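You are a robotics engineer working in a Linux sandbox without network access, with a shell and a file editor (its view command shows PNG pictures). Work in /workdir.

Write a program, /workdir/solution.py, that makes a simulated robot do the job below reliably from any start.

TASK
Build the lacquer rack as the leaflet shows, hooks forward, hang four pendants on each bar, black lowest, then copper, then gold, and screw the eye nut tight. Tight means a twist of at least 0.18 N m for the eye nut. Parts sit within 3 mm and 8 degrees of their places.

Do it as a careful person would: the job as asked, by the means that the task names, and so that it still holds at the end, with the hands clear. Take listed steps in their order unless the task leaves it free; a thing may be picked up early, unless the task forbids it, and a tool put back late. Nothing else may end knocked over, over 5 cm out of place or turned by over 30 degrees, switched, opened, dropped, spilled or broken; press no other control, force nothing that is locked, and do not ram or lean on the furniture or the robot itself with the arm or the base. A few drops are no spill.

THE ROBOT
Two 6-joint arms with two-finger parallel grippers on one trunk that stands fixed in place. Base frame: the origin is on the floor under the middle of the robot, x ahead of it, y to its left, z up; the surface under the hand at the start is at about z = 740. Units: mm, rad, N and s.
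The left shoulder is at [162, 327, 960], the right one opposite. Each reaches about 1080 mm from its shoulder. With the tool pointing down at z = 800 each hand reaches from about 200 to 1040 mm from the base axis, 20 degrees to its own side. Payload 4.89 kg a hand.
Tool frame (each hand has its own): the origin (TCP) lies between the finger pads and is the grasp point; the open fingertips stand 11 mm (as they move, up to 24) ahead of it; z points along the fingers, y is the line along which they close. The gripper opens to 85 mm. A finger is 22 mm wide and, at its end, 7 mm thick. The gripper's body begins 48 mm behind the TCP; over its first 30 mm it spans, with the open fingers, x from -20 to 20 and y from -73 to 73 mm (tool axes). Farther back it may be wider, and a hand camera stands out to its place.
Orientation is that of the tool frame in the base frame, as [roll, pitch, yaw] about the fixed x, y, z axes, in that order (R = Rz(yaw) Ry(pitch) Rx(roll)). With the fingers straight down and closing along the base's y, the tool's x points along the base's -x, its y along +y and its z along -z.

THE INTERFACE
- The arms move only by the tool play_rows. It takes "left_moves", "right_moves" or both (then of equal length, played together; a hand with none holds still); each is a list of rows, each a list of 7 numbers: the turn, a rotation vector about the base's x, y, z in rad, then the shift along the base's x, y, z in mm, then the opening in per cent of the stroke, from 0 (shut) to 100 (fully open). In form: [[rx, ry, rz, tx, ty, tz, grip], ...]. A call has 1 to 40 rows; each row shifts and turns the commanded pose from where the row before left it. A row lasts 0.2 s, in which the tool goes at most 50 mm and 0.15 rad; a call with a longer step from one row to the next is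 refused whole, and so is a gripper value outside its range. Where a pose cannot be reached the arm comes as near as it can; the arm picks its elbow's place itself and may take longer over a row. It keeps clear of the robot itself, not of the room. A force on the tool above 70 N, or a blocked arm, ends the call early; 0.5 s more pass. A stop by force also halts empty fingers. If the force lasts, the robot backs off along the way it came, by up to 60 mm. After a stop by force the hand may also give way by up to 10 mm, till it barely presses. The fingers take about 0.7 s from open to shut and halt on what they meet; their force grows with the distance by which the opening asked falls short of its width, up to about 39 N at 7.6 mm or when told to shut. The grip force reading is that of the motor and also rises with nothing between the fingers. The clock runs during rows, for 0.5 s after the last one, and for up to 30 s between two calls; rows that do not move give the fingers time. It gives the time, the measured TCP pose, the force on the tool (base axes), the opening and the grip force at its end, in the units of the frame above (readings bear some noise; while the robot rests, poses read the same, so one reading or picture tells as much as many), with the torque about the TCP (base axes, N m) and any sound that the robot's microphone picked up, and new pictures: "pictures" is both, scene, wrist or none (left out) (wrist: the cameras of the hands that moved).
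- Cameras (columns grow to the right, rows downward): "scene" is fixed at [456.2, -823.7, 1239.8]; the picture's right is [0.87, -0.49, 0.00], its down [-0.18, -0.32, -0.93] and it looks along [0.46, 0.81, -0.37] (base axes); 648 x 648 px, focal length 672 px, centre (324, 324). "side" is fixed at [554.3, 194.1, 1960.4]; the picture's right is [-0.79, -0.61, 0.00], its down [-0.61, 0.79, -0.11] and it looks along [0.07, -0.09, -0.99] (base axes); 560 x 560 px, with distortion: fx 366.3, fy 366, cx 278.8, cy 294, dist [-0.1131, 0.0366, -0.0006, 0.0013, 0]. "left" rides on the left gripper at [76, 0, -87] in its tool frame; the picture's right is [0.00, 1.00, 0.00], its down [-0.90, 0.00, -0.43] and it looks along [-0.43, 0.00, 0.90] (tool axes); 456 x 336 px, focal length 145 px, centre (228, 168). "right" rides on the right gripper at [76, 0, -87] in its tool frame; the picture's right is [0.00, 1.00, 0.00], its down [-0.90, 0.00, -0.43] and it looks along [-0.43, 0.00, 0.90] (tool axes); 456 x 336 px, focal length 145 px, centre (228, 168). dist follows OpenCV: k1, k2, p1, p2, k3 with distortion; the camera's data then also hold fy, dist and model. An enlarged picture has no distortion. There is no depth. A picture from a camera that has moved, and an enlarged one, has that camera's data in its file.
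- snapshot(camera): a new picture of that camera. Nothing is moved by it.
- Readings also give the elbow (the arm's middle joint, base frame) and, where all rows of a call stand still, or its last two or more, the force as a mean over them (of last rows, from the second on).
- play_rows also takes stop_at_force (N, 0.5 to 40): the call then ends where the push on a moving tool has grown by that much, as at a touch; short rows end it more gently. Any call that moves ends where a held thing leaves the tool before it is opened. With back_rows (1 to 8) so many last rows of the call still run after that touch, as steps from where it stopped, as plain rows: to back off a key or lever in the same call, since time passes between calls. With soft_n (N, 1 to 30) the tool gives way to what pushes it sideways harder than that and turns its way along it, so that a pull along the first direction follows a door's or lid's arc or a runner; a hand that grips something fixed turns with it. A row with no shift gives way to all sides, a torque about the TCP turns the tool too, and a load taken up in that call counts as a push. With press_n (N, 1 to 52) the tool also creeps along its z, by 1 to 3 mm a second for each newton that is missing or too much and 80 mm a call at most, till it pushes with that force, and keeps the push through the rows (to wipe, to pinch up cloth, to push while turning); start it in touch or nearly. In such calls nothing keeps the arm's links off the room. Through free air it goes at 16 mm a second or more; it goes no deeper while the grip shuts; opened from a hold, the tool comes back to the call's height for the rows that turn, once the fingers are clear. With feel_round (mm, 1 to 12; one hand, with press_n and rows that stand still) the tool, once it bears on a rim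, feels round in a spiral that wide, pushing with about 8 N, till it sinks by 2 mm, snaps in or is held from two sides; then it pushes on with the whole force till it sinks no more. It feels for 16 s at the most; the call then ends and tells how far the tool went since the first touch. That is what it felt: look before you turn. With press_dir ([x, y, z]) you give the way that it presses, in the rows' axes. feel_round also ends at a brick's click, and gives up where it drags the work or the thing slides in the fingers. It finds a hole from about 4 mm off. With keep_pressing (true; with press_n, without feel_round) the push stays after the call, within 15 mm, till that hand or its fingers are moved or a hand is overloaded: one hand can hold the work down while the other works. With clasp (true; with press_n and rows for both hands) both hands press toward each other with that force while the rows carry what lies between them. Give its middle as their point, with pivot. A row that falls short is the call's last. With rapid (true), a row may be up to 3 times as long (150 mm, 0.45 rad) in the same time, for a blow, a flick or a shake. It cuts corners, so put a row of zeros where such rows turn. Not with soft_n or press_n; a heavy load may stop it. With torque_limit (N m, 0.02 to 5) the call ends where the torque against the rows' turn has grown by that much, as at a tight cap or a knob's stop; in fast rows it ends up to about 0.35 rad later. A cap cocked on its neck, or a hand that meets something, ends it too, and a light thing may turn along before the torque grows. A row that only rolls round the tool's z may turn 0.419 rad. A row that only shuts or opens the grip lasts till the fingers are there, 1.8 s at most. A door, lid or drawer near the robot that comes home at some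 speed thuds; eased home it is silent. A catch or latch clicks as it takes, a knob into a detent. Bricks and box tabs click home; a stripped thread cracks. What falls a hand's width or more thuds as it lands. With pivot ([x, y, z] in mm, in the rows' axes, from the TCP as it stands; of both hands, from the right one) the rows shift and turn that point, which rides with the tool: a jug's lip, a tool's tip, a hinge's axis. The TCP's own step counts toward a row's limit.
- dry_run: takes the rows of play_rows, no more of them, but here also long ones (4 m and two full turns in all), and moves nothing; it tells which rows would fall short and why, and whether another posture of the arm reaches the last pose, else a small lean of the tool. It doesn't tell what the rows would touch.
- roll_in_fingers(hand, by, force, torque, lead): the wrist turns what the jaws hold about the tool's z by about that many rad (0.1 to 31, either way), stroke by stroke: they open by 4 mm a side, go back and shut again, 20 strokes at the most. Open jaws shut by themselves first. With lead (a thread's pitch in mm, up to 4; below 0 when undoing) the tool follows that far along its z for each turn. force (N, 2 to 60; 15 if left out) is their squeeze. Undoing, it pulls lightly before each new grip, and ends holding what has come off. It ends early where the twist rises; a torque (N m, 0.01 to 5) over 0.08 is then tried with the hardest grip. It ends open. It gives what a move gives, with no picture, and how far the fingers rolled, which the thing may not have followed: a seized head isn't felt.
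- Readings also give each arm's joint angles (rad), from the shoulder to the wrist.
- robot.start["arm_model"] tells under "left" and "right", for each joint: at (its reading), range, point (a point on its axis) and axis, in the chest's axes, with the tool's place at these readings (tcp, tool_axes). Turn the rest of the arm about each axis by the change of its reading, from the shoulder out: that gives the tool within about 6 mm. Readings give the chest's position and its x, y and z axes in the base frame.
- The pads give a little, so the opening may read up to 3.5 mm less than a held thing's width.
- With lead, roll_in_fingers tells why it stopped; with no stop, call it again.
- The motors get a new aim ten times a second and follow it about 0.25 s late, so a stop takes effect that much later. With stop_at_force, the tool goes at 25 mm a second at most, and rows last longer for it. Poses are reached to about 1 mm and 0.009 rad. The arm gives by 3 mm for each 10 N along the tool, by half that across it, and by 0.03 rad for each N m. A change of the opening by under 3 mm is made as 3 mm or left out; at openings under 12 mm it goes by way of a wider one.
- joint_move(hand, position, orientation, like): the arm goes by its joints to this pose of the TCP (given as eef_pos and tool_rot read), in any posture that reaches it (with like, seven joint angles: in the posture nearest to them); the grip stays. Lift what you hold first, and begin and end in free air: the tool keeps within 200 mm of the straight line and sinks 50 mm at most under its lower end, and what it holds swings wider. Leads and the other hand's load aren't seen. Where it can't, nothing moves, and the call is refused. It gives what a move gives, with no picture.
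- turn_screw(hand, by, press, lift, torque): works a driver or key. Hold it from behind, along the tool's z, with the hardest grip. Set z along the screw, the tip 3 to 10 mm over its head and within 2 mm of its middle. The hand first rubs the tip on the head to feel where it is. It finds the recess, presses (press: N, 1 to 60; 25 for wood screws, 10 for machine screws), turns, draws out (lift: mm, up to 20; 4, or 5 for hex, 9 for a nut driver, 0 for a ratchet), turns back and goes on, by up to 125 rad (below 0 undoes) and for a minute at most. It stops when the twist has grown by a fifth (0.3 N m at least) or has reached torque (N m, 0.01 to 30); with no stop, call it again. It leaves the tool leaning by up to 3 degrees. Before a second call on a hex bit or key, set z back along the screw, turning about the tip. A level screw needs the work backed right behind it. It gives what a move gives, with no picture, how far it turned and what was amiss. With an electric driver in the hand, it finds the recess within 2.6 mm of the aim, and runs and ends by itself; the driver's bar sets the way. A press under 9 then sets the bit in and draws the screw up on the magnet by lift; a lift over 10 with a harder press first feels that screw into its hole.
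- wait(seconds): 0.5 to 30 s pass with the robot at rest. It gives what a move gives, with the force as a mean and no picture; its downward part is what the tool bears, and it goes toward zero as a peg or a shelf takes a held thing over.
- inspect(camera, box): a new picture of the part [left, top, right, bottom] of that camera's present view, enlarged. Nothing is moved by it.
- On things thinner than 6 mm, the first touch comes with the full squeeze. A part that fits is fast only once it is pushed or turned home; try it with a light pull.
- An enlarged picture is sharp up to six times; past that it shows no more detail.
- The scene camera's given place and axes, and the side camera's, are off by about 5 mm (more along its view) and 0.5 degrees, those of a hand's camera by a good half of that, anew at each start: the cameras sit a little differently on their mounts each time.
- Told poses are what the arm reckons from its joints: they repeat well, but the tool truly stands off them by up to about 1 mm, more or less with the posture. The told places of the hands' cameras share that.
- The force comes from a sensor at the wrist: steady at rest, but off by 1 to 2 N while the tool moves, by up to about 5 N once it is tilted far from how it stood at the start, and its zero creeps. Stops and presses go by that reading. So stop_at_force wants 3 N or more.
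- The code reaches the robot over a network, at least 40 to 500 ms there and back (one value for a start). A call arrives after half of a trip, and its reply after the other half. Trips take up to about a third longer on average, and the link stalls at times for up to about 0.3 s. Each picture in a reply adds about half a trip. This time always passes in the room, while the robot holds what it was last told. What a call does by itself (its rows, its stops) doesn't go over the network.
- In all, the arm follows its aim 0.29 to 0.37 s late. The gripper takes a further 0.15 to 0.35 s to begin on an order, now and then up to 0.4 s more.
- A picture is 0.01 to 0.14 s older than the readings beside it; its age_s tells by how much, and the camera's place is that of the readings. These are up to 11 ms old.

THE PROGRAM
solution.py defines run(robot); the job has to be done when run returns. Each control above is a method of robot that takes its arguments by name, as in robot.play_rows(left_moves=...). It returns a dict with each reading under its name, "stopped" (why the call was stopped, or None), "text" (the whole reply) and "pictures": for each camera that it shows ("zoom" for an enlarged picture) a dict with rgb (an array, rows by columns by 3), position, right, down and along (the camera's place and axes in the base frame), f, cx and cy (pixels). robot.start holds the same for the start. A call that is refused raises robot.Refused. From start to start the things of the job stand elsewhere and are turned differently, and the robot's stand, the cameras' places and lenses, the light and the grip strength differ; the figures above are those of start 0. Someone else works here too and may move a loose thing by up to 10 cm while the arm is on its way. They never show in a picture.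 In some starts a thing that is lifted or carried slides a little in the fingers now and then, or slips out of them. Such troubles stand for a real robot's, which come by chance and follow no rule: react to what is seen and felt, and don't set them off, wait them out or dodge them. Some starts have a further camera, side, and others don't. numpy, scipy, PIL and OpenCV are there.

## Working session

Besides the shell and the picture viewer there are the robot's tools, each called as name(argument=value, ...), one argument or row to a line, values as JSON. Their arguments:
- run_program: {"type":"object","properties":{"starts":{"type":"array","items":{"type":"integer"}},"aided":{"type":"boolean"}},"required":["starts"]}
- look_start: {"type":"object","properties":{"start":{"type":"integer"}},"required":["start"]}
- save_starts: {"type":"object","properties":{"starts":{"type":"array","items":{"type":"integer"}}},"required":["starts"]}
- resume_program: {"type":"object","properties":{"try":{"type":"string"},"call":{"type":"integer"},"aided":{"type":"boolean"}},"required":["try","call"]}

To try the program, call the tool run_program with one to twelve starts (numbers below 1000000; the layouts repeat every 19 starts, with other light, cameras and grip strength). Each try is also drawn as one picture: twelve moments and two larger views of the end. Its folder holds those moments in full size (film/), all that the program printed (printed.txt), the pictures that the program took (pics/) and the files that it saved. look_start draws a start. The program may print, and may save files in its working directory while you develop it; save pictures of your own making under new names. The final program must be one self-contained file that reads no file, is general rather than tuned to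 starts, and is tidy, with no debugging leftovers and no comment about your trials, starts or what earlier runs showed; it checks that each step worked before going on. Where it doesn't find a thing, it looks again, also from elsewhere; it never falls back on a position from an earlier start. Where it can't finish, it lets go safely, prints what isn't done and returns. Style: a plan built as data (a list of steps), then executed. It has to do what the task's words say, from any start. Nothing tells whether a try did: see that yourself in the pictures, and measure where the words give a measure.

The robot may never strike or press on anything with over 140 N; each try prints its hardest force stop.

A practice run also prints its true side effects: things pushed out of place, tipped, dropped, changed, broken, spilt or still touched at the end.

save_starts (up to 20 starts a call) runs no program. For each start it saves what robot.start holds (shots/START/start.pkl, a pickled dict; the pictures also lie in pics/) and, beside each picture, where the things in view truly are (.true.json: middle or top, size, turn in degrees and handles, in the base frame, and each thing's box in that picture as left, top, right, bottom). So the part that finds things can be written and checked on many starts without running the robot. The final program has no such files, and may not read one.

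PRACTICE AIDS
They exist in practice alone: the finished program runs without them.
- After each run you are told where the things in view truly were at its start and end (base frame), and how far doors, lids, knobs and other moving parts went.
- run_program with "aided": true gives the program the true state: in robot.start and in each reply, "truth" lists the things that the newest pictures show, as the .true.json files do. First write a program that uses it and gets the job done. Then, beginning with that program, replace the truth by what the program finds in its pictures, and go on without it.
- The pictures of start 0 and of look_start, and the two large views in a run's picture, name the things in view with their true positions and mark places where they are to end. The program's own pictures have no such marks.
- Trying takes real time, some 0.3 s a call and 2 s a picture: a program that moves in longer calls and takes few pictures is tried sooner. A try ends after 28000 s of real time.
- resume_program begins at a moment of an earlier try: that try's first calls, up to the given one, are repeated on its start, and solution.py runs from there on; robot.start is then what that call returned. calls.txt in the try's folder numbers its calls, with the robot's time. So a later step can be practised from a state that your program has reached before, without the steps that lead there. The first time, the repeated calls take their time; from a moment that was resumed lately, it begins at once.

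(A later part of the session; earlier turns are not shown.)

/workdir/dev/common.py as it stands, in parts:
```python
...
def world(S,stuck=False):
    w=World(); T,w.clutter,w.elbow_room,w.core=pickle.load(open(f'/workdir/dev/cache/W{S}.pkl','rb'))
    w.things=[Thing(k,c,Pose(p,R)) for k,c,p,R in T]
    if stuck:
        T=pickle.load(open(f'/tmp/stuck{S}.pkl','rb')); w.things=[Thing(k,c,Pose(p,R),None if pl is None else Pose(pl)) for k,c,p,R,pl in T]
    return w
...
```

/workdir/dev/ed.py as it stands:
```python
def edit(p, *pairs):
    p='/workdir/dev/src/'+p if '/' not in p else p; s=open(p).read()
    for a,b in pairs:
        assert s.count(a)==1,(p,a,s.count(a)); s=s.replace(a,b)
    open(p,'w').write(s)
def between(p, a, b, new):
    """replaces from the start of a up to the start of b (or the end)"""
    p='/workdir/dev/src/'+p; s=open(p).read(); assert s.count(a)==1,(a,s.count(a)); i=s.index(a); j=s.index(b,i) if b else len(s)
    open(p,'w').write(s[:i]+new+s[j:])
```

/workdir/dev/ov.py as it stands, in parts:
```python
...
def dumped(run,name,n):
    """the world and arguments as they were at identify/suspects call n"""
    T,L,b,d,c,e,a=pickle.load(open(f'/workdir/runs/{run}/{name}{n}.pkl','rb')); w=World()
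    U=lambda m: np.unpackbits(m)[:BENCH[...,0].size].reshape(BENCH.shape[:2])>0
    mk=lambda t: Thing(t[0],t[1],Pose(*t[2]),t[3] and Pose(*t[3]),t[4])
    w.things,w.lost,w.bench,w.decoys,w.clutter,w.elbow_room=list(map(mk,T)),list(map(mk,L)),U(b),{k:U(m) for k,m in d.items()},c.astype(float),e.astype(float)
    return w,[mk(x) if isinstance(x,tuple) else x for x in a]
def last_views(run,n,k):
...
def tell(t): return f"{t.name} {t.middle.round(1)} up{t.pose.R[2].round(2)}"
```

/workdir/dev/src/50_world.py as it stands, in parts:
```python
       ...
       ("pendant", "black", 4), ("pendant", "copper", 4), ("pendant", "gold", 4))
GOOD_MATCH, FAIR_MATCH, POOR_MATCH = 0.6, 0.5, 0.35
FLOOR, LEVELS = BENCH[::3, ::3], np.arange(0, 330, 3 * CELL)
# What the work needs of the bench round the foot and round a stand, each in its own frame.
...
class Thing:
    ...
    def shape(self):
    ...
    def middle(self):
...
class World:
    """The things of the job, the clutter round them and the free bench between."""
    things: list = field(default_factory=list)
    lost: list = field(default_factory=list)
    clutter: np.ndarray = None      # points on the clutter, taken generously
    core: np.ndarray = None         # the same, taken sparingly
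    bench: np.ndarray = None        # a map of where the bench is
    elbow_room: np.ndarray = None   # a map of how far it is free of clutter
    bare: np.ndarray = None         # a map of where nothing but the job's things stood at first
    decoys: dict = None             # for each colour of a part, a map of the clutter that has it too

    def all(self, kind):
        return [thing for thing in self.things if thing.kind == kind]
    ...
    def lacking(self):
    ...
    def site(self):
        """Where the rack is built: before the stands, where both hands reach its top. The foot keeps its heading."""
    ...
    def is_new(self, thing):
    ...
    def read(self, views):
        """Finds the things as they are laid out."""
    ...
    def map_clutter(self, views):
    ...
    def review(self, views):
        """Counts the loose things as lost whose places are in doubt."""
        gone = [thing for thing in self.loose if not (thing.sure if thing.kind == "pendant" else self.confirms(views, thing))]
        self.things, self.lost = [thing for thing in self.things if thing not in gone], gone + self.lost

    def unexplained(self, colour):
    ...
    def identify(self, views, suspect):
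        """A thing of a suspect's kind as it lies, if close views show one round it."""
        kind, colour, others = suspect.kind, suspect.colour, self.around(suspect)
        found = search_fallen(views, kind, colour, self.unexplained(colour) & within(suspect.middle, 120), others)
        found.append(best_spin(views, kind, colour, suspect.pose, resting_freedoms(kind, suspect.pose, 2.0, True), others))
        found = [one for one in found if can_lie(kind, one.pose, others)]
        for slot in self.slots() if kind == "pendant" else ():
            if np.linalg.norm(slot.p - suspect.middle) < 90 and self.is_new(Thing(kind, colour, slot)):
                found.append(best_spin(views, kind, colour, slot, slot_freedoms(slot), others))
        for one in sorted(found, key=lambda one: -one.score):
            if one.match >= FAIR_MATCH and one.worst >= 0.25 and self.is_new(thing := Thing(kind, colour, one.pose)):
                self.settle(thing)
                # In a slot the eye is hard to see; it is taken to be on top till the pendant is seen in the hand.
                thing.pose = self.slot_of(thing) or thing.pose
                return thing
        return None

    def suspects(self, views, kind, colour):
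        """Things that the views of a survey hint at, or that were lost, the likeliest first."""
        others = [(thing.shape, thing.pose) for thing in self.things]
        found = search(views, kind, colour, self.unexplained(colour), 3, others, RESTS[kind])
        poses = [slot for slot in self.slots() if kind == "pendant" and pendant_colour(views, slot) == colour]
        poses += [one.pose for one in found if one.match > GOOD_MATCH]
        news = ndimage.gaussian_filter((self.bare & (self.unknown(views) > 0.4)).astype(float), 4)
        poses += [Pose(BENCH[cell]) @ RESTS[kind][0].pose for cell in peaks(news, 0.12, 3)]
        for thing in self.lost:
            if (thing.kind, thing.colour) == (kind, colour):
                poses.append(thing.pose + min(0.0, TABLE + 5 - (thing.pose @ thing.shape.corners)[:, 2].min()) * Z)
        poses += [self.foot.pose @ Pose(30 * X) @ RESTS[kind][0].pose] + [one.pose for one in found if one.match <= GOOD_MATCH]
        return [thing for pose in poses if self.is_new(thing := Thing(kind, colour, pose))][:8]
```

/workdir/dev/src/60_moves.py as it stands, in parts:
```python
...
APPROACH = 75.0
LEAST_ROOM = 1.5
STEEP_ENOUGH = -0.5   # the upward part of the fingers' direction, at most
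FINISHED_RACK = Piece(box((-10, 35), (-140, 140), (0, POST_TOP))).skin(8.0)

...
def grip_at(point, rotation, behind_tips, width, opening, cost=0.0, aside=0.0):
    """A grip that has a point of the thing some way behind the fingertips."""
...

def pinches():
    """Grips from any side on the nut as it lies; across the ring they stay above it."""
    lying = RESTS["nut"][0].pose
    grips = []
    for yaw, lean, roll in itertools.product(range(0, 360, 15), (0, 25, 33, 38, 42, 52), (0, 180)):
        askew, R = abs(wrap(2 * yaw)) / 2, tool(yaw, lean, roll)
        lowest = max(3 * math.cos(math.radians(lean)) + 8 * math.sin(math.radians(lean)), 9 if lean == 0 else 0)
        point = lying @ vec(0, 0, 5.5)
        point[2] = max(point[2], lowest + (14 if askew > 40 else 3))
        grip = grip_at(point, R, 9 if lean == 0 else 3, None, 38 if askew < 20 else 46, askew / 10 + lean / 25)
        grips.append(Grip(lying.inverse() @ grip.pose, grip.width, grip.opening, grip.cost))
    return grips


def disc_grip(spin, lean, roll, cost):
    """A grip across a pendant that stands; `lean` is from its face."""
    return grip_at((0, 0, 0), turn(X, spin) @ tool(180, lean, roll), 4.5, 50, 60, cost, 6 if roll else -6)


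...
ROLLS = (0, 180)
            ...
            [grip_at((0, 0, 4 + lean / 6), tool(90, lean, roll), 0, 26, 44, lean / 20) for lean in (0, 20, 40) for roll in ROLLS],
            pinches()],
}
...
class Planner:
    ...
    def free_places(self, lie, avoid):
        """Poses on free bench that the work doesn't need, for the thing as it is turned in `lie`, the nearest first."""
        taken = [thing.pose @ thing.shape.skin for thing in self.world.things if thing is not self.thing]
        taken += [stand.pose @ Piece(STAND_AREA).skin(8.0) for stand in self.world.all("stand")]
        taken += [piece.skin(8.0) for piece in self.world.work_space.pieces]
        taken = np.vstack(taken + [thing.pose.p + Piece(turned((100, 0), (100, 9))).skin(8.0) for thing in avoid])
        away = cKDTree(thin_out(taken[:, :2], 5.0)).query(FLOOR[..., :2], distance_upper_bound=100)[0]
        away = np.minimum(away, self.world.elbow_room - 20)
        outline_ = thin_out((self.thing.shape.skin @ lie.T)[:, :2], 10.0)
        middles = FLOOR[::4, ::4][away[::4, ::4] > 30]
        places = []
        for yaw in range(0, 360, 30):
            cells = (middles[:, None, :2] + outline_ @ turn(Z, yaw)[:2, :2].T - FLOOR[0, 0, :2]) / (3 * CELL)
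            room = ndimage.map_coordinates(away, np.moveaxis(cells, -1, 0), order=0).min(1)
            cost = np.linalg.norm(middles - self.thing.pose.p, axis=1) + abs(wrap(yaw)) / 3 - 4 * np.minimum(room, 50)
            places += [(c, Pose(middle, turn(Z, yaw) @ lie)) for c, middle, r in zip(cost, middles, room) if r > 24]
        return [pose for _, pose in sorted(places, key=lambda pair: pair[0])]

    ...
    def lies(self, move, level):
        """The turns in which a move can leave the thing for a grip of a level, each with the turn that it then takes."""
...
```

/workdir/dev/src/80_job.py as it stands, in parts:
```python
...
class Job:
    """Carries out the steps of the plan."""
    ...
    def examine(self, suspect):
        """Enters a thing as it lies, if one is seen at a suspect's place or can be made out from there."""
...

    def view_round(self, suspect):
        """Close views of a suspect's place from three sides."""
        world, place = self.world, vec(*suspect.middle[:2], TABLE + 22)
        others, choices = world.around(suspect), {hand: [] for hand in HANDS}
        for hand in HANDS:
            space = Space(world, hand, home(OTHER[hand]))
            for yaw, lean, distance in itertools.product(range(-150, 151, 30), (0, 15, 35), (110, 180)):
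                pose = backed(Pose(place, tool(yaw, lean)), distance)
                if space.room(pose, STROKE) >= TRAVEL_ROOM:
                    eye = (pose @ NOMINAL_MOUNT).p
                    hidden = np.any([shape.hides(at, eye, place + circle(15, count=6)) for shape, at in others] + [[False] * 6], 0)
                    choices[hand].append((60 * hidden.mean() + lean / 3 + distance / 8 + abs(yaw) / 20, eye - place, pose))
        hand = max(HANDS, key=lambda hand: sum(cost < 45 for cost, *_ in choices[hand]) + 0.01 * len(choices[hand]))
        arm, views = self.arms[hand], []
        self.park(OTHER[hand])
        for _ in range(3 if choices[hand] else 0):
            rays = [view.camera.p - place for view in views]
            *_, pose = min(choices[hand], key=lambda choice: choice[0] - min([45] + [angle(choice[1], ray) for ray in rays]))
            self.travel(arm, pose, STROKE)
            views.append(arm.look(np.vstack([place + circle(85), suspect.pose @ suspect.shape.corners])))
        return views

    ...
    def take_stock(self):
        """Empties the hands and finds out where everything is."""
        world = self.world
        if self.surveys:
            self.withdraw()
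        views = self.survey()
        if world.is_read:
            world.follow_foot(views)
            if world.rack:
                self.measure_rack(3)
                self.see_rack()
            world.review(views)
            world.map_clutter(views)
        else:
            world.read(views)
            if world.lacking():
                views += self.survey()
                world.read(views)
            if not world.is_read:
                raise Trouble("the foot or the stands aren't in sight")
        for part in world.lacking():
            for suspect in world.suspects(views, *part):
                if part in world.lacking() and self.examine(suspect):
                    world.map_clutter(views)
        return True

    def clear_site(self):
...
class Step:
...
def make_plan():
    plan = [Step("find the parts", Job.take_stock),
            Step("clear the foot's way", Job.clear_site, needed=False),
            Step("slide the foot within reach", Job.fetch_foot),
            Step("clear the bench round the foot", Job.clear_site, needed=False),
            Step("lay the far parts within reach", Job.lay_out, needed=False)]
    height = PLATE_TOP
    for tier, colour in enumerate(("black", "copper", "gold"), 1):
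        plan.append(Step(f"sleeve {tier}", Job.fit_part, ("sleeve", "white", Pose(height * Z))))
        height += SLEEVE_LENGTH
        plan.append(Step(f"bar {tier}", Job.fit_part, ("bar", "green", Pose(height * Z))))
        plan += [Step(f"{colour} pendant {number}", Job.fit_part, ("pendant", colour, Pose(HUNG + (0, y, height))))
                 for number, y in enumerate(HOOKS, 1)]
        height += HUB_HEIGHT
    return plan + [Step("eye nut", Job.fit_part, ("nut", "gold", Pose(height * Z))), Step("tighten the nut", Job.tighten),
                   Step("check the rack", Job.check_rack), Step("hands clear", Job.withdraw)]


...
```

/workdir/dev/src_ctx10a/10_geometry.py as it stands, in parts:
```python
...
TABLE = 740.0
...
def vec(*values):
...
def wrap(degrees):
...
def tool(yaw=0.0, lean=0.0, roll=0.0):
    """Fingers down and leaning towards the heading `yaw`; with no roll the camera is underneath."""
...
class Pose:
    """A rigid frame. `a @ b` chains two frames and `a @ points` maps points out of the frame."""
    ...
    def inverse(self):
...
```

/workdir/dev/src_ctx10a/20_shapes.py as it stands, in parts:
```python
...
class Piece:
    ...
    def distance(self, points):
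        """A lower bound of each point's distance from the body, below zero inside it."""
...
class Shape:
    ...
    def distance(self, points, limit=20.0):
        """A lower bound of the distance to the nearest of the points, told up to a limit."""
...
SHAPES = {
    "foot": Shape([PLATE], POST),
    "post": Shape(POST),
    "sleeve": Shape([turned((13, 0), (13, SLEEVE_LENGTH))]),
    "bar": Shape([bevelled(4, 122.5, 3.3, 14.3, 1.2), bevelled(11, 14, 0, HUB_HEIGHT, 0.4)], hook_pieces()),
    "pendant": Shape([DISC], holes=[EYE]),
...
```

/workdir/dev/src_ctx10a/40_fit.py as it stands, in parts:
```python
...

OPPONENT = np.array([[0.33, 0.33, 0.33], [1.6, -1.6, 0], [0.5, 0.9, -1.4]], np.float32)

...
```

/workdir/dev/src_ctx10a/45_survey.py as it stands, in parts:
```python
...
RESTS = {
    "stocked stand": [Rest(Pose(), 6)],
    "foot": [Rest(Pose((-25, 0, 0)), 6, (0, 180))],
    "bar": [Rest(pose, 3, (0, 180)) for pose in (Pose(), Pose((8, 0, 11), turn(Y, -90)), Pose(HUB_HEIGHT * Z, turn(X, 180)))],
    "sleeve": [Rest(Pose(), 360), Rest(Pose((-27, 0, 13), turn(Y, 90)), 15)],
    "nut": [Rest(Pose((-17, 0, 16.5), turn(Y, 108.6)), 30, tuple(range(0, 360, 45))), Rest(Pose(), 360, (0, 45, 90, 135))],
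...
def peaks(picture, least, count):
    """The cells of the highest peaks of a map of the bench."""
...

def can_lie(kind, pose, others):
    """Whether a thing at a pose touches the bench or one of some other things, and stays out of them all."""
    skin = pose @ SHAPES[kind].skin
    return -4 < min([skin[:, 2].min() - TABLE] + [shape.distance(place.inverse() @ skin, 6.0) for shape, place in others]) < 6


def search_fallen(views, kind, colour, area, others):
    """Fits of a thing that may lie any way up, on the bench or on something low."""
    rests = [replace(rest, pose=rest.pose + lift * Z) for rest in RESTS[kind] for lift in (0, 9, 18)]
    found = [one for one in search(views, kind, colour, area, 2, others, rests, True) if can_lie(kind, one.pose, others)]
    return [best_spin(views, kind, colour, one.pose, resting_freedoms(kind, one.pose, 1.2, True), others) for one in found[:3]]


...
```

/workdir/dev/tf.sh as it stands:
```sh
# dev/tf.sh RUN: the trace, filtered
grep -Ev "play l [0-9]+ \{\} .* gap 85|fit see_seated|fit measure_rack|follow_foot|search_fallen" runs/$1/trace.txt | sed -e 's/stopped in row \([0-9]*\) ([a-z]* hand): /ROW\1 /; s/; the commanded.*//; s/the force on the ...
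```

```bash
cd /workdir; for r in 36 37 29; do echo == $r; bash dev/tf.sh 025_start$r | grep -E "TROUBLE|EXAMINE|  ->|REPLAN|PICK" | grep -B1 -A4 -E "TROUBLE|REPLAN" | cut -c1-150; done; echo; for r in 20 24 29 34 35 36 37; do echo $r $(grep -c PICK runs/025_start$r/trace.txt) $(grep "roll" runs/025_start$r/trace.txt | tail -1 | cut -c1-220); done
```

```text
== 36
[107 319s] PICK bar (591,-241,740) right w22 lean40>78 s11 -> (574,83,810) up (0.00,0.00,1.00)
[114 335s] TROUBLE something is in the way at the bar
[151 393s] EXAMINE bar(548,-316,749)up(0.00,0.00,1.00)
[157 422s]   -> bar(549,-316,749)up(-0.00,-0.00,1.00)
[157 422s] PICK bar (909,107,740) left w22 lean40>-91 s10 -> (574,83,810) up (0.00,0.00,1.00)
[170 473s] PICK black pendant (705,285,770) left w50 lean15>0 s3 -> (552,119,800) up (0.00,0.00,1.00)
--
[230 605s] PICK bar (549,-316,740) right w22 lean40>78 s10 -> (574,83,880) up (0.00,0.00,1.00)
[236 622s] TROUBLE ROW8 the held thing left the tool
[275 683s] EXAMINE bar(546,-206,749)up(0.00,0.00,1.00)
[281 710s]   -> bar(546,-207,749)up(0.00,-0.00,1.00)
[281 710s] PICK bar (546,-207,740) right w22 lean40>81 s12 -> (574,83,880) up (0.00,0.00,1.00)
[293 753s] PICK copper pendant (777,285,770) left w50 lean15>0 s2 -> (552,118,870) up (0.00,0.00,1.00)
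--
[317 805s] PICK copper pendant (885,285,770) left w50 lean15>0 s7 -> (546,193,870) up (0.00,0.00,1.00)
[323 820s] TROUBLE ROW5 the held thing left the tool
[362 881s] EXAMINE copper(885,285,770)up(0.00,0.00,1.00)
[369 910s]   -> copper(885,285,770)up(0.00,0.00,1.00)
[369 910s] PICK copper pendant (885,285,770) left w50 lean15>0 s7 -> (546,193,870) up (0.00,0.00,1.00)
[380 947s] PICK copper pendant (813,-125,770) right w50 lean15>0 s9 -> (563,-31,870) up (0.00,0.00,1.00)
== 37
[25 44s] PICK nut (540,-161,757) right w26 lean43>-98 s12 -> (530,-180,745) up (-0.22,0.00,0.97)
[30 84s] TROUBLE ROW10 the held thing left the tool
[56 133s] EXAMINE nut(532,-159,754)up(-0.93,-0.16,-0.33)
[62 164s]   -> nut(532,-160,754)up(0.95,-0.00,-0.32)
[62 164s] PICK nut (533,-168,757) right w26 lean43>-82 s11 -> (530,-180,745) up (-0.22,0.00,0.97)
[71 217s] EXAMINE nut(532,-181,754)up(-0.22,0.00,0.97)
--
[163 492s] PICK black pendant (762,235,770) left w50 lean15>0 s10 -> (491,143,800) up (0.00,0.00,1.00)
[169 510s] TROUBLE ROW4 the held thing left the tool
[208 586s] EXAMINE black (762,235,770)up(0.00,0.00,1.00)
[215 621s]   -> black (762,235,770)up(0.00,0.00,1.00)
[215 621s] PICK black pendant (762,235,770) left w50 lean15>0 s9 -> (492,142,800) up (0.00,0.00,1.00)
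[226 666s] PICK black pendant (800,-174,770) right w50 lean15>0 s8 -> (515,-82,800) up (0.00,0.00,1.00)
--
[262 762s] PICK copper pendant (726,235,770) left w50 lean15>0 s2 -> (500,68,870) up (0.00,0.00,1.00)
[268 782s] TROUBLE ROW4 the held thing left the tool
[307 857s] EXAMINE copper(726,235,770)up(0.00,0.00,1.00)
[314 892s]   -> copper(726,235,770)up(0.00,0.00,1.00)
[314 892s] PICK copper pendant (726,235,770) left w50 lean15>0 s2 -> (500,68,870) up (0.00,0.00,1.00)
[325 936s] PICK copper pendant (656,-174,770) right w50 lean15>0 s2 -> (508,-7,870) up (0.00,0.00,1.00)
[331 954s] TROUBLE ROW5 the held thing left the tool
[370 1028s] EXAMINE copper(656,-174,770)up(0.00,0.00,1.00)
[376 1058s]   -> copper(656,-174,770)up(0.00,0.00,1.00)
[376 1058s] PICK copper pendant (656,-174,770) right w50 lean15>0 s2 -> (507,-6,870) up (0.00,0.00,1.00)
[387 1102s] PICK copper pendant (834,235,770) left w50 lean15>0 s8 -> (492,143,870) up (0.00,0.00,1.00)
== 29
[25 33s] PICK bar (570,-118,740) right w22 lean0>0 s12 -> (560,-450,740) up (0.00,0.00,1.00)
[30 67s] TROUBLE ROW10 the held thing left the tool
[56 106s] EXAMINE bar(563,-286,749)up(0.00,0.00,1.00)
[62 133s]   -> bar(562,-286,749)up(0.00,-0.00,1.00)
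[62 133s] PICK bar (562,-286,740) right w22 lean0>118 s12 -> (560,-450,740) up (0.00,-0.00,1.00)
[72 172s] PICK nut (695,-176,757) right w26 lean52>125 s3 -> (590,-330,745) up (-0.20,0.00,0.98)

20 24 [316 888s] roll r 0 {'by': 31, 'lead': 1, 'torqu': 0.28, 'force': 20} (569.2,-121.9,994.5) F (-0.5,0.0,-0.9) gap 39.2 the twist at the wrist rose to the torque asked for
24 24 [324 962s] roll r 0 {'by': 31, 'lead': 1, 'torqu': 0.28, 'force': 20} (518.3,30.5,995.7) F (-0.1,-0.3,0.2) gap 38.9 the twist at the wrist rose to the torque asked for
29 24 [345 972s] roll r 0 {'by': 31, 'lead': 1, 'torqu': 0.28, 'force': 20} (573.3,-124.6,994.3) F (0.9,-0.5,-0.7) gap 39.3 the twist at the wrist rose to the torque asked for
34 25 [333 1053s] roll r 0 {'by': 31, 'lead': 1, 'torqu': 0.28, 'force': 20} (521.3,-74.1,994.7) F (0.1,-0.8,0.0) gap 39.2 the twist at the wrist rose to the torque asked for
35 24 [323 889s] roll r 0 {'by': 31, 'lead': 1, 'torqu': 0.28, 'force': 20} (501.8,-19.6,996.0) F (0.4,0.9,-0.4) gap 38.9 the twist at the wrist rose to the torque asked for
36 27 [477 1320s] roll l 0 {'by': 31, 'lead': 1, 'torqu': 0.28, 'force': 20} (574.0,82.7,995.0) F (-0.4,-0.3,-0.7) gap 39.6 the twist at the wrist rose to the torque asked for
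37 28 [505 1576s] roll r 0 {'by': 31, 'lead': 1, 'torqu': 0.28, 'force': 20} (524.1,32.4,997.4) F (0.1,1.1,-1.0) gap 38.1 the twist at the wrist rose to the torque asked for
```

```bash
cd /workdir; for r in runs/02[2-5]*; do [ -f $r/trace.txt ] && bash dev/tf.sh $(basename $r) | awk -v R=$(basename $r) '/PICK nut/ && !/w1 /{print ""; printf "%s %s %s %s %s %s|", R,$5,$6,$7,$8,$11; n=1; next} /PICK/{n=0} n&&/see_resting nut/{printf " yaw %s", $NF} n&&/p [lr] 1 \{\}/{printf " g%s",$NF} n&&/TROUBLE/{printf " TROUBLE"; n=0} n&&/  -> nut/{printf " %s",$4; n=0}' ; done | grep -v "^$" | cut -c1-190
```

```text
022_start10 (693,-176,757) right w26 lean52>123 (620,-330,745)| yaw 114.2 g26.1 g46.4 nut(619,-331,749)up(-0.00,-0.00,1.00)
022_start10 (619,-331,740) right w26 lean20>-86 (560,-360,740)| yaw -176.1 g26.1 g44.5 nut(560,-360,749)up(0.00,0.00,1.00)
022_start12 (910,-174,757) right wNone lean0>148 (770,-60,757)| yaw 47.0 g25.8 g38.1 nut(767,-52,754)up(0.95,-0.00,-0.32)
022_start12 (766,-60,757) left w26 lean43>-97 (770,-60,745)| yaw -56.0 g24.8 g46.2 nut(772,-60,749)up(-0.00,0.00,1.00)
022_start12 (772,-60,740) right w26 lean0>163 (710,-60,740)| yaw -112.5 g25.8 g43.9 nut(711,-60,749)up(0.00,0.00,1.00)
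022_start15 (946,-341,757) right wNone lean0>70 (860,-150,757)| yaw -19.5 g26.0 g38.0 nut(857,-142,754)up(0.95,-0.00,-0.32)
022_start15 (863,-148,757) right w26 lean43>-46 (860,-150,745)| yaw -85.1 g25.2 g46.4 nut(861,-152,749)up(0.00,0.00,1.00)
022_start3 (957,-395,757) right wNone lean0>-178 (620,-540,757)| yaw -87.3 g25.5 g38.0 nut(619,-531,754)up(0.95,-0.00,-0.32)
022_start3 (623,-538,757) right w26 lean43>-53 (620,-540,745)| yaw -93.8 g25.3 g46.5 nut(621,-541,749)up(0.00,0.00,1.00)
022_start4 (953,-221,757) right wNone lean25>-51 (800,-60,757)| yaw 132.1 g26.1 g38.0 nut(806,-54,754)up(0.95,-0.00,-0.32)
022_start4 (804,-62,757) left w26 lean43>-107 (800,-60,745)| yaw -146.7 g25.2 g46.1 nut(800,-62,749)up(0.00,0.00,1.00)
022_start4 (800,-62,740) right w26 lean0>162 (740,-60,740)| yaw -80.6 g26.1 g44.1 nut(740,-60,749)up(0.00,0.00,1.00)
022_start5 (815,-255,756) right wNone lean0>80 (560,-240,757)| yaw 168.7 g26.1 g37.4 nut(561,-248,754)up(-0.95,-0.00,-0.32)
022_start5 (564,-240,757) right w26 lean43>75 (560,-270,745)| yaw 116.5 g25.4 g46.0 nut(561,-270,749)up(-0.00,0.00,1.00)
022_start6 (952,-133,757) right wNone lean25>-26 (860,-30,757)| yaw -44.4 g25.2 g38.4 nut(860,-24,754)up(-0.95,0.00,-0.32)
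022_start6 (865,-31,757) right w26 lean43>-53 (830,0,745)| yaw -92.4 g25.2 g46.4 nut(831,-2,749)up(-0.00,0.00,1.00)
022_start9 (912,-253,757) right wNone lean0>116 (800,-180,757)| yaw 42.2 g26.1 g38.1 nut(794,-175,754)up(0.95,-0.00,-0.32)
022_start9 (797,-182,757) right w26 lean43>-70 (800,-180,745)| yaw -31.8 g25.2 g45.9 nut(801,-179,749)up(0.00,0.00,1.00)
022_start9 (801,-179,740) right w26 lean0>122 (560,-240,740)| yaw -77.1 g26.1 g44.1 nut(560,-240,749)up(0.00,0.00,1.00)
023_start21 (777,-394,756) right wNone lean0>60 (740,-240,757)| yaw -34.2 g22.0 TROUBLE
023_start21 (773,-388,757) right wNone lean0>99 (530,-420,757)| yaw -30.7 g19.5 g45.6 nut(525,-422,754)up(0.95,0.00,-0.32)
023_start21 (533,-423,757) left w26 lean43>-6 (470,-450,745)| yaw -43.7 g25.1 g46.5 TROUBLE
023_start22 (957,-396,757) right wNone lean0>-177 (950,-240,757)| yaw -85.7 g25.9 g38.1 nut(949,-232,754)up(-0.95,0.00,-0.32)
023_start22 (954,-238,757) right w26 lean43>-54 (590,-360,745)| yaw -93.2 g25.0 g46.4 nut(592,-359,749)up(0.00,0.00,1.00)
023_start22 (592,-359,740) right w26 lean0>104 (541,-98,966)| yaw -133.9 g25.9 g44.2
023_start23 (952,-221,757) right wNone lean25>-51 (800,-60,757)| yaw 132.7 g25.9 g38.1 nut(804,-51,754)up(-0.95,0.00,-0.32)
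023_start23 (801,-59,757) left w26 lean43>-111 (800,-60,745)| yaw -110.0 g25.9 g45.9 nut(800,-61,749)up(-0.00,-0.00,1.00)
023_start23 (800,-61,740) right w26 lean0>97 (570,27,966)| yaw -89.7 g25.9 g44.0
023_start25 (952,-133,757) right wNone lean25>-27 (860,0,757)| yaw -43.6 g25.2 g38.1 nut(853,-2,754)up(-0.95,-0.00,-0.32)
023_start25 (860,2,757) left wNone lean25>34 (830,0,757)| yaw -5.0 g25.2 g38.1 nut(830,7,754)up(-0.95,0.00,-0.32)
023_start25 (830,-1,757) left w26 lean43>-86 (830,0,745)| yaw -127.4 g25.2 g46.5 nut(829,-2,749)up(0.00,-0.00,1.00)
023_start25 (829,-2,740) right w26 lean0>-155 (533,80,966)| yaw -80.2 g26.0 g44.0
023_start26 (792,-260,757) right wNone lean0>58 (680,-150,757)| yaw -32.1 g25.9 g37.7 nut(681,-141,754)up(0.95,-0.00,-0.32)
023_start26 (684,-149,757) left w26 lean43>-74 (680,-120,745)| yaw -114.1 g25.2 g45.9 nut(680,-119,749)up(-0.00,0.00,1.00)
023_start26 (680,-119,740) right w26 lean0>-135 (650,-150,740)| yaw -75.0 g25.9 g44.0 nut(650,-151,749)up(-0.00,0.00,1.00)
023_start26 (650,-151,740) right w26 lean20>-14 (650,-150,740)| yaw -104.1 g25.9 g44.0 nut(650,-150,749)up(0.00,0.00,1.00)
023_start27 (800,-201,757) right wNone lean0>158 (770,-120,757)| yaw -111.5 g28.4 g46.4 nut(780,-114,754)up(0.95,-0.00,-0.32)
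023_start27 (781,-122,757) right w26 lean43>-83 (770,-90,745)| yaw -121.8 g25.2 g46.4 nut(771,-91,749)up(0.00,0.00,1.00)
023_start27 (771,-91,740) right w26 lean0>154 (860,-300,740)| yaw -47.3 g26.0 g44.4 nut(860,-300,749)up(0.00,0.00,1.00)
023_start27 (860,-300,740) right w26 lean0>-143 (500,-17,966)| yaw -167.9 g26.0 g44.0
023_start28 (911,-253,757) right wNone lean0>114 (770,-120,757)| yaw 36.2 g26.1 g38.1 nut(762,-125,754)up(0.95,0.00,-0.32)
023_start28 (766,-118,757) right w26 lean52>60 (770,-150,745)| yaw 92.8 g25.2 g46.5 nut(767,-150,749)up(-0.00,0.00,1.00)
023_start28 (767,-150,740) right w26 lean0>121 (518,-69,966)| yaw 15.2 g26.1 g44.1
023_start31 (909,-175,757) right wNone lean0>148 (770,-60,757)| yaw 66.9 g26.0 g37.6 nut(774,-53,754)up(0.95,-0.00,-0.32)
023_start31 (775,-62,757) left w26 lean43>-88 (770,-60,745)| yaw -127.5 g25.2 g46.0 nut(770,-63,749)up(0.00,-0.00,1.00)
023_start31 (770,-63,740) right w26 lean0>66 (480,29,966)| yaw -84.4 g26.0 g44.1
024_start13 (706,-220,757) right w26 lean43>101 (740,-180,745)| yaw 105.4 g26.0 g45.9 nut(740,-181,749)up(0.00,-0.00,1.00)
024_start16 (544,-224,756) right wNone lean0>75 (500,-240,757)| yaw 164.8 g26.0 g38.0 nut(506,-247,754)up(0.95,0.00,-0.32)
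024_start16 (504,-239,757) right w26 lean43>100 (500,-240,745)| yaw 140.2 g25.2 g46.4 nut(501,-240,749)up(0.00,0.00,1.00)
024_start16 (501,-240,740) right w26 lean0>173 (650,-90,740)| yaw -80.0 g26.0 g44.4 nut(651,-90,749)up(0.00,0.00,1.00)
024_start17 (844,-61,757) right wNone lean0>114 (800,0,757)| yaw 22.7 g19.2 g46.6 nut(795,9,754)up(0.95,-0.00,-0.32)
024_start17 (791,3,757) left w26 lean43>-126 (770,0,745)| yaw -85.5 g25.2 g46.2 nut(771,-3,749)up(-0.00,-0.00,1.00)
024_start18 (539,-161,756) right w26 lean43>-100 (530,-180,745)| yaw -101.1 g26.0 g46.4 nut(532,-181,749)up(0.00,-0.00,1.00)
024_start5 (816,-255,756) right wNone lean0>81 (560,-270,757)| yaw 167.0 g26.1 g37.4 nut(556,-277,754)up(0.95,0.00,-0.32)
024_start5 (557,-269,757) right w26 lean43>86 (560,-270,745)| yaw 44.4 g25.4 g46.0 nut(561,-272,749)up(-0.00,-0.00,1.00)
024_start7 (793,-260,756) right wNone lean0>57 (680,-150,757)| yaw -41.8 g26.0 g38.0 nut(682,-140,754)up(0.95,-0.00,-0.32)
024_start7 (684,-148,757) left w26 lean43>-74 (680,-120,745)| yaw -113.5 g25.2 g46.4 nut(679,-122,749)up(0.00,0.00,1.00)
024_start7 (679,-122,740) right w26 lean0>164 (650,-150,740)| yaw -77.1 g26.0 TROUBLE
024_start7 (669,-141,740) right w26 lean20>-168 (650,-120,740)| yaw 103.2 g26.0 g44.0 nut(650,-120,749)up(0.00,-0.00,1.00)
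024_start8 (800,-200,757) right wNone lean0>162 (770,-120,757)| yaw -110.6 g25.7 g46.3 nut(772,-116,754)up(-0.95,0.00,-0.32)
024_start8 (770,-124,757) right wNone lean0>165 (770,-120,757)| yaw -70.5 g25.2 g38.4 nut(769,-112,754)up(-0.95,0.00,-0.32)
024_start8 (771,-119,757) right w26 lean43>-75 (770,-90,745)| yaw -35.5 g25.2 g46.3 nut(771,-91,749)up(-0.00,0.00,1.00)
024_start8 (771,-91,740) right w26 lean0>88 (860,-300,740)| yaw -69.4 g25.9 g44.4 nut(860,-300,749)up(0.00,0.00,1.00)
025_start20 (1110,-383,757) right w26 lean43>13 (770,-150,745)| yaw 10.6 g26.0 g46.4 nut(771,-147,749)up(0.00,-0.00,1.00)
025_start20 (771,-147,740) right w26 lean0>149 (569,-122,966)| yaw -121.0 g26.0 g44.0
025_start24 (814,-256,756) right wNone lean0>81 (560,-270,757)| yaw 167.7 g26.0 g38.0 nut(555,-278,754)up(-0.95,-0.00,-0.32)
025_start24 (556,-270,757) right w26 lean43>86 (560,-270,745)| yaw 48.7 g25.2 g46.4 nut(563,-269,749)up(0.00,-0.00,1.00)
025_start24 (563,-269,740) right w26 lean0>-177 (519,31,966)| yaw -149.0 g26.0 g44.1
025_start29 (695,-176,757) right w26 lean52>125 (590,-330,745)| yaw 121.7 g26.1 g45.9 nut(589,-330,749)up(-0.00,-0.00,1.00)
025_start29 (589,-330,740) right w26 lean0>67 (572,-125,966)| yaw 0.3 g26.1 g44.1
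025_start30 (1005,-301,756) right wNone lean25>-9 (950,-120,757)| yaw -132.5 g0.0 g45.9 TROUBLE
025_start30 (1018,-301,757) right wNone lean33>-8 (920,-120,757)| yaw -84.8 g0.0 g45.9 TROUBLE
025_start30 (1026,-301,757) right wNone lean33>-8 (920,-120,757)| yaw -70.5 g0.0 g45.9 TROUBLE
025_start30 (1039,-299,757) right wNone lean42>1 (950,-150,757)| yaw -61.1 g0.0 g45.6 TROUBLE
025_start30 (1056,-297,757) right wNone lean33>8 (920,-120,757)| yaw -134.5 g14.9 g46.4 nut(925,-113,754)up(-0.95,0.00,-0.32)
025_start30 (929,-121,757) left w26 lean43>-63 (890,-60,745)| yaw -101.9 g25.1 g46.4 nut(890,-61,749)up(-0.00,-0.00,1.00)
025_start30 (890,-61,740) right w26 lean0>156 (571,-26,966)| yaw -78.3 g25.9 g44.3
025_start32 (704,-220,757) right w26 lean43>101 (740,-180,745)| yaw 105.9 g25.8 g46.0 nut(739,-181,749)up(-0.00,-0.00,1.00)
025_start34 (946,-342,757) right wNone lean0>71 (860,-150,757)| yaw -27.3 g25.9 g38.1 nut(853,-147,754)up(-0.95,0.00,-0.32)
025_start34 (857,-153,757) right w26 lean43>-55 (860,-150,745)| yaw -14.3 g25.2 g46.5 nut(860,-152,749)up(-0.00,-0.00,1.00)
025_start34 (860,-152,740) right w26 lean0>148 (521,-74,966)| yaw -69.7 g25.9 g44.1
025_start35 (543,-223,757) right wNone lean0>74 (500,-240,757)| yaw 163.3 g26.1 g38.0 nut(506,-247,754)up(-0.95,-0.00,-0.32)
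025_start35 (505,-239,757) right w26 lean43>100 (500,-240,745)| yaw 140.5 g25.2 g46.1 nut(501,-240,749)up(0.00,0.00,1.00)
025_start35 (501,-240,740) right w26 lean0>126 (501,-20,966)| yaw -80.6 g26.1 g44.1
025_start36 (845,-61,757) right wNone lean0>114 (800,0,757)| yaw 24.0 g19.6 g46.1 nut(796,8,754)up(0.95,-0.00,-0.32)
025_start36 (792,1,757) left w26 lean43>-127 (770,0,745)| yaw -86.6 g25.2 g46.4 nut(772,0,749)up(-0.00,0.00,1.00)
025_start36 (772,0,740) left w26 lean0>90 (574,83,966)| yaw -80.2 g26.0 g44.4
025_start37 (540,-161,757) right w26 lean43>-98 (530,-180,745)| yaw -100.4 g26.0 TROUBLE
025_start37 (533,-168,757) right w26 lean43>-82 (530,-180,745)| yaw -44.5 g25.3 g46.4 nut(532,-181,749)up(-0.00,-0.00,1.00)
025_start37 (532,-181,740) right w26 lean0>173 (523,33,966)| yaw -39.2 g26.0 g44.0
```

```bash
cd /workdir; cat > /tmp/e4.py <<'EOF'
exec(open('/workdir/dev/ed.py').read())
between('60_moves.py','def pinches():','def disc_grip','''def pinch(yaw, lean, roll):
    """A grip from any side on the nut as it lies. It takes the body, unless it leans and would close along the nut:
    then the lowest corners of the pads take base and ring."""
    lying, R = RESTS["nut"][0].pose, tool(yaw, lean, roll)
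    askew, corners = abs(wrap(2 * yaw)) / 2, lying @ SHAPES["nut"].corners
    cost, lengthwise = askew / 10 + lean / 25, lean and askew > 40
    if lengthwise:
        ends = corners[np.argsort(corners @ R[:, 1])[[0, -1]]]
        grip = grip_at((*ends.mean(0)[:2], 4.5), R, 2.5, None, 60, cost, -8 if roll else 8)
    else:
        x, y, z = lying @ vec(0, 0, 5.5)
        grip = grip_at((x, y, 23 if askew > 40 else z), R, 3 if lean else 9, None, 38 if askew < 20 else 46, cost)
    return replace(grip, pose=lying.inverse() @ grip.pose, sink=6.0 * lengthwise)


''')
edit('60_moves.py',('            pinches()],','            [pinch(*how) for how in itertools.product(range(0, 360, 15), (0, 25, 33, 38, 42, 52), ROLLS)]],'),
('''        away = np.minimum(away, self.world.elbow_room - 20)
''','''        away = np.minimum(away, self.world.elbow_room - 20)
'''),
('''        middles = FLOOR[::4, ::4][away[::4, ::4] > 30]
''','''        middles = FLOOR[::4, ::4][((away > 30) & (np.abs(FLOOR[..., 1] - self.site.p[1]) < OWN_BENCH))[::4, ::4]]
'''),
('LEAST_ROOM = 1.5\n','LEAST_ROOM = 1.5\nOWN_BENCH = 470.0   # how far to either side of the rack a part may be put down\n'))
between('45_survey.py','def can_lie(','def search_fallen','''def can_lie(kind, found, others):
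    """Whether a fit stays out of the bench and of some other things, and touches one of them or is clear enough without."""
    skin = found.pose @ SHAPES[kind].skin
    gap = min([skin[:, 2].min() - TABLE] + [shape.distance(place.inverse() @ skin, 30.0) for shape, place in others])
    return -4 < gap < (30 if found.match > CLEAR_MATCH else 6)


''')
edit('45_survey.py',('can_lie(kind, one.pose, others)','can_lie(kind, one, others)'))
edit('50_world.py',('can_lie(kind, one.pose, others)','can_lie(kind, one, others)'),('GOOD_MATCH, FAIR_MATCH, POOR_MATCH = 0.6, 0.5, 0.35\n',''))
edit('40_fit.py',('OPPONENT = ','CLEAR_MATCH, GOOD_MATCH, FAIR_MATCH, POOR_MATCH = 0.7, 0.6, 0.5, 0.35\nOPPONENT = '))
EOF
python3 /tmp/e4.py; export OMP_NUM_THREADS=1 OPENBLAS_NUM_THREADS=1; cat > /tmp/t4.py <<'EOF'
exec(open('/workdir/dev/ov.py').read())
import os,re
for run in sys.argv[1:]:
  for n in sorted(int(re.findall(r'identify(\d+)',f)[0]) for f in glob.glob(f'/workdir/runs/{run}/identify*.pkl'))[:int(os.environ.get('N',99))]:
    w,(s,)=dumped(run,'identify',n); V=last_views(run,n,3); t0=time.time()
    if np.linalg.norm(V[-1].camera.p[:2]-s.middle[:2])>330: continue
    r=w.identify(V,s); print(run,n,tell(s),'->',r and tell(r),f'{time.time()-t0:.0f}s',flush=True)
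EOF
N=12 timeout 550 python3 /tmp/t4.py 025_start32; grep -E "EXAMINE|  ->|best_spin|search_f" runs/024_start5/trace.txt | cut -c1-170 | tail -40
```

```text
025_start32 61 bar [ 499.5 -155.8  748.8] up[0. 0. 1.] -> bar [ 500.1 -156.3  748.8] up[ 0. -0.  1.] 12s
025_start32 114 nut [ 741.  -178.3  753.8] up[-0.22  0.    0.97] -> nut [ 739.  -180.7  748.5] up[-0. -0.  1.] 15s
025_start32 142 bar [620.  540.  748.8] up[0. 0. 1.] -> bar [618.3 538.5 760.5] up[ 0.02 -0.03  1.  ] 9s
025_start32 179 bar [617.5 542.5 748.8] up[0. 0. 1.] -> bar [618.4 538.8 761.3] up[ 0.01 -0.03  1.  ] 10s
025_start32 185 bar [635.  505.  748.8] up[0. 0. 1.] -> bar [618.5 538.8 761. ] up[-0.01 -0.03  1.  ] 9s
025_start32 191 bar [670.  445.  748.8] up[0. 0. 1.] -> bar [618.4 538.6 760.4] up[ 0.01 -0.02  1.  ] 11s
025_start32 198 bar [ 569.1 -182.9  748.8] up[0. 0. 1.] -> None 9s
025_start32 204 bar [ 539.2 -122.3  748.8] up[0. 0. 1.] -> None 7s
025_start32 211 bar [618.8 543.5 748.8] up[0. 0. 1.] -> bar [618.6 538.7 761.6] up[-0.   -0.03  1.  ] 10s
025_start32 218 bar [1048.2 -302.3  751. ] up[1. 0. 0.] -> None 7s
025_start32 225 bar [409.9 610.3 747.2] up[ 0.  0. -1.] -> None 7s
025_start32 360 bar [ 558.1 -414.   748.8] up[0. 0. 1.] -> bar [ 559.2 -413.8  748.8] up[-0. -0.  1.] 11s
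[506 1533s] best_spin m0.06/0.08 n363 at (802.8,73.8,743.5) up(1.00,0.01,0.03)
[506 1533s]   -> nothing
[506 1533s] EXAMINE black (954,-87,769)up(0.25,0.44,0.86)
[513 1558s] search_fallen m0.33/0.21 n117 at (950.4,37.0,786.1) up(0.20,0.41,0.89) | m0.23/0.09 n405 at (1015.8,-48.6,763.2) up(0.42,0.34,0.84)
[513 1558s] best_spin m0.20/0.08 n463 at (955.0,-86.2,770.3) up(0.43,-0.43,-0.79)
[513 1558s]   -> nothing
[513 1558s] EXAMINE black (650,-31,759)up(0.86,0.07,0.50)
[519 1586s] search_fallen m0.38/0.19 n93 at (715.0,-134.3,768.8) up(0.41,-0.75,0.52) | m0.38/0.19 n93 at (715.0,-134.3,768.8) up(0.41,-0.75,0.52)
[519 1586s] best_spin m0.00/0.03 n508 at (650.2,-30.9,758.6) up(0.86,-0.31,-0.40)
[519 1586s]   -> nothing
[519 1586s] EXAMINE black (721,-157,770)up(0.04,0.00,1.00)
[525 1618s] search_fallen m0.27/0.15 n162 at (745.0,-271.8,757.8) up(0.68,-0.67,-0.28) | m0.27/0.15 n162 at (745.0,-271.8,757.8) up(0.68,-0.67,-0.28)
[525 1618s] best_spin m0.12/0.09 n251 at (721.9,-155.9,767.9) up(0.02,-0.86,0.50)
[525 1618s] best_spin m0.30/0.08 n349 at (690.1,-175.3,769.8) up(0.05,1.00,-0.06)
[525 1618s] best_spin m0.18/0.10 n307 at (798.9,-175.8,770.0) up(-0.07,0.54,-0.84)
[525 1618s]   -> nothing
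[525 1618s] EXAMINE black (356,-392,769)up(-0.00,-0.46,0.89)
[531 1649s] search_fallen m0.20/0.04 n425 at (357.5,-428.0,761.7) up(0.36,0.82,0.45) | m0.21/0.05 n428 at (358.3,-427.0,763.7) up(-0.32,0.82,-0.47)
[531 1649s] best_spin m0.11/0.04 n432 at (354.4,-392.3,769.2) up(-0.15,0.88,0.45)
[531 1649s]   -> nothing
[531 1649s] EXAMINE black (447,67,770)up(0.00,-0.00,1.00)
[538 1681s] search_fallen m0.41/0.12 n136 at (549.8,54.5,765.8) up(0.22,0.56,-0.80) | m0.68/0.53 n89 at (550.1,22.1,765.7) up(0.22,-0.48,-0.85)
[538 1681s] best_spin m0.13/0.13 n415 at (443.9,65.9,770.5) up(0.04,-0.06,-1.00)
[538 1681s]   -> black (550,22,766)up(0.22,-0.48,-0.85)
[577 1776s] EXAMINE black (1067,-595,756)up(0.82,0.00,0.57)
[578 1791s] search_fallen 
[578 1791s] best_spin m0.00/0.00 n0 at (1067.2,-595.4,755.8) up(0.82,0.00,0.57)
[578 1791s]   -> nothing
[578 1791s] EXAMINE black (795,112,742)up(1.00,0.00,0.00)
[584 1814s] search_fallen m0.26/0.21 n255 at (818.1,226.5,782.1) up(0.14,-0.01,0.99) | m0.26/0.21 n255 at (818.1,226.5,782.1) up(0.14,-0.01,0.99)
[584 1814s] best_spin m0.08/0.08 n354 at (793.1,109.2,742.3) up(1.00,0.01,0.01)
[584 1814s]   -> nothing
[584 1814s] EXAMINE black (840,-50,742)up(1.00,0.00,0.00)
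[591 1848s] search_fallen m0.62/0.61 n112 at (955.4,-82.8,764.5) up(0.54,0.35,-0.77) | m0.49/0.49 n100 at (948.9,-98.2,773.8) up(0.59,-0.75,0.30)
[591 1848s] best_spin m0.04/0.05 n369 at (837.2,-49.8,741.6) up(1.00,-0.00,0.01)
[591 1848s]   -> black (955,-83,764)up(0.54,0.35,-0.77)
[631 1946s] EXAMINE black (964,66,765)up(0.37,0.00,0.93)
[638 1972s] search_fallen m0.63/0.61 n51 at (960.9,-51.7,789.3) up(0.01,0.47,0.88) | m0.52/0.34 n301 at (938.8,168.7,757.3) up(0.68,0.71,-0.17)
[638 1972s] best_spin m0.30/0.23 n526 at (963.8,64.6,766.5) up(0.40,-0.83,0.39)
[638 1972s]   -> black (961,-52,789)up(0.01,0.47,0.88)
```

```bash
cd /workdir; cat > /tmp/e5.py <<'EOF'
exec(open('/workdir/dev/ed.py').read())
edit('50_world.py',
('if one.match >= FAIR_MATCH and one.worst >= 0.25 and self.is_new(thing := Thing(kind, colour, one.pose)):',
 'if one.match >= FAIR_MATCH and one.worst >= 0.25 and one.count >= 130 and self.is_new(thing := Thing(kind, colour, one.pose)):'),
('''    lost: list = field(default_factory=list)
''','''    lost: list = field(default_factory=list)        # missing things, where they were last known
    searched: list = field(default_factory=list)    # suspects that have come to nothing since
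'''),
('''        self.things, self.lost = [thing for thing in self.things if thing not in gone], gone + self.lost
''','''        missing = self.lacking()
        self.lost, self.searched = ([thing for thing in old if (thing.kind, thing.colour) in missing] for old in (self.lost, self.searched))
        self.things, self.lost = [thing for thing in self.things if thing not in gone], gone + self.lost
'''),
('''"""Things that the views of a survey hint at, or that were lost, the likeliest first."""''','''"""Things that the views of a survey hint at, or that were lost; first the likeliest of those least searched for."""'''),
('peaks(news, 0.12, 3)','peaks(news, 0.12, 6)'),
('''        return [thing for pose in poses if self.is_new(thing := Thing(kind, colour, pose))][:8]
''','''        return [thing for pose in poses if self.is_new(thing := Thing(kind, colour, pose))]

    def searches(self, suspect):
        """How often a suspect has been searched for in vain."""
        return sum(other.name == suspect.name and np.linalg.norm((other.middle - suspect.middle)[:2]) < 30 for other in self.searched)
'''),
('''"""Things that the views of a survey hint at, or that were lost; first the likeliest of those least searched for."""''','''"""Things that the views of a survey hint at, or that were lost, the likeliest first."""'''))
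edit('80_job.py',('''        for part in world.lacking():
            for suspect in world.suspects(views, *part):
                if part in world.lacking() and self.examine(suspect):
                    world.map_clutter(views)
        return True
''','''        for part in world.lacking():
            self.look_for(part, views)
        return True
'''),
('''    def view_round(self, suspect):''','''    def look_for(self, part, views):
        """Examines the places where a missing part may be, those first that have been searched least."""
        world = self.world
        suspects = world.suspects(views, *part)
        for _ in range(min(len(suspects), 8)):
            suspect = min(suspects, key=world.searches)
            if self.examine(suspect):
                world.map_clutter(views)
                if part not in world.lacking():
                    return
            world.searched.append(suspect)

    def view_round(self, suspect):'''))
EOF
python3 /tmp/e5.py; python3 dev/faults.py "{}" "sleeve 1" && bash dev/build.sh /tmp/faults.py; export OMP_NUM_THREADS=1 OPENBLAS_NUM_THREADS=1;  timeout 500 python3 dev/mock.py 11 13 -a
```

```text
2317 solution.py
11: foot yaw -176 site [570. -21.]  bar (578,-101) r L1 w22 lean0>0 s12 -> (560,-330);  bar (982,-3) r L1 w5 lean35>-1 s7 -> (740,-30);  nut (1006,-301) r L2 wNone lean25>5 s4 -> (950,-90);  nut (950,-90) l L1 w26 lean43>-70 s8 -> (800,0);  sleeve (887,247) l L0 w26 lean40>75 s10;  bar (560,-330) r L0 w22 lean40>-119 s11;  bar (891,-28) l L0 w22 lean40>-101 s8;The rack is built.
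   [205 calls, sim 885 s, cpu 19 s]
13: foot yaw -178 site [ 570. -120.]  bar (570,-183) r L1 w22 lean0>0 s12 -> (560,-420);  sleeve (613,48) l L1 w26 lean0>0 s12 -> (590,90);  bar (896,-141) r L1 w22 lean0>0 s12 -> (860,-120);  bar (977,-135) r L1 w5 lean35>2 s7 -> (560,-570);  nut (706,-220) r L2 wNone lean0>-169 s12 -> (710,-180);  nut (710,-180) r L1 w26 lean43>71 s9 -> (740,-180);  bar (860,-120) r L0 w22 lean40>-65 s11;  bar (560,-420) r L0 w22 lean40>-61 s11;  bar (560,-570) r L0 w22 lean40>-28 s8;The rack is built.
   [223 calls, sim 935 s, cpu 27 s]
```

```bash
cd /workdir; cat > /tmp/e6.py <<'EOF'
exec(open('/workdir/dev/ed.py').read())
edit('80_job.py',('''            Step("clear the bench round the foot", Job.clear_site, needed=False),
            Step("lay the far parts within reach", Job.lay_out, needed=False)]
''','''            Step("clear the bench round the foot", Job.clear_site, needed=False)]
'''),
('''        plan.append(Step(f"sleeve {tier}", Job.fit_part, ("sleeve", "white", Pose(height * Z))))
''','''        plan.append(Step("lay the far parts within reach", Job.lay_out, needed=False))
        plan.append(Step(f"sleeve {tier}", Job.fit_part, ("sleeve", "white", Pose(height * Z))))
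'''))
EOF
python3 /tmp/e6.py; bash dev/build.sh /tmp/faults.py; export OMP_NUM_THREADS=1 OPENBLAS_NUM_THREADS=1; (SEED=5 timeout 3000 python3 dev/mock.py 0 3 6 9 13 16 -d > /tmp/md.txt 2>&1 &) ; sleep 1
```

```text
2317 solution.py
```

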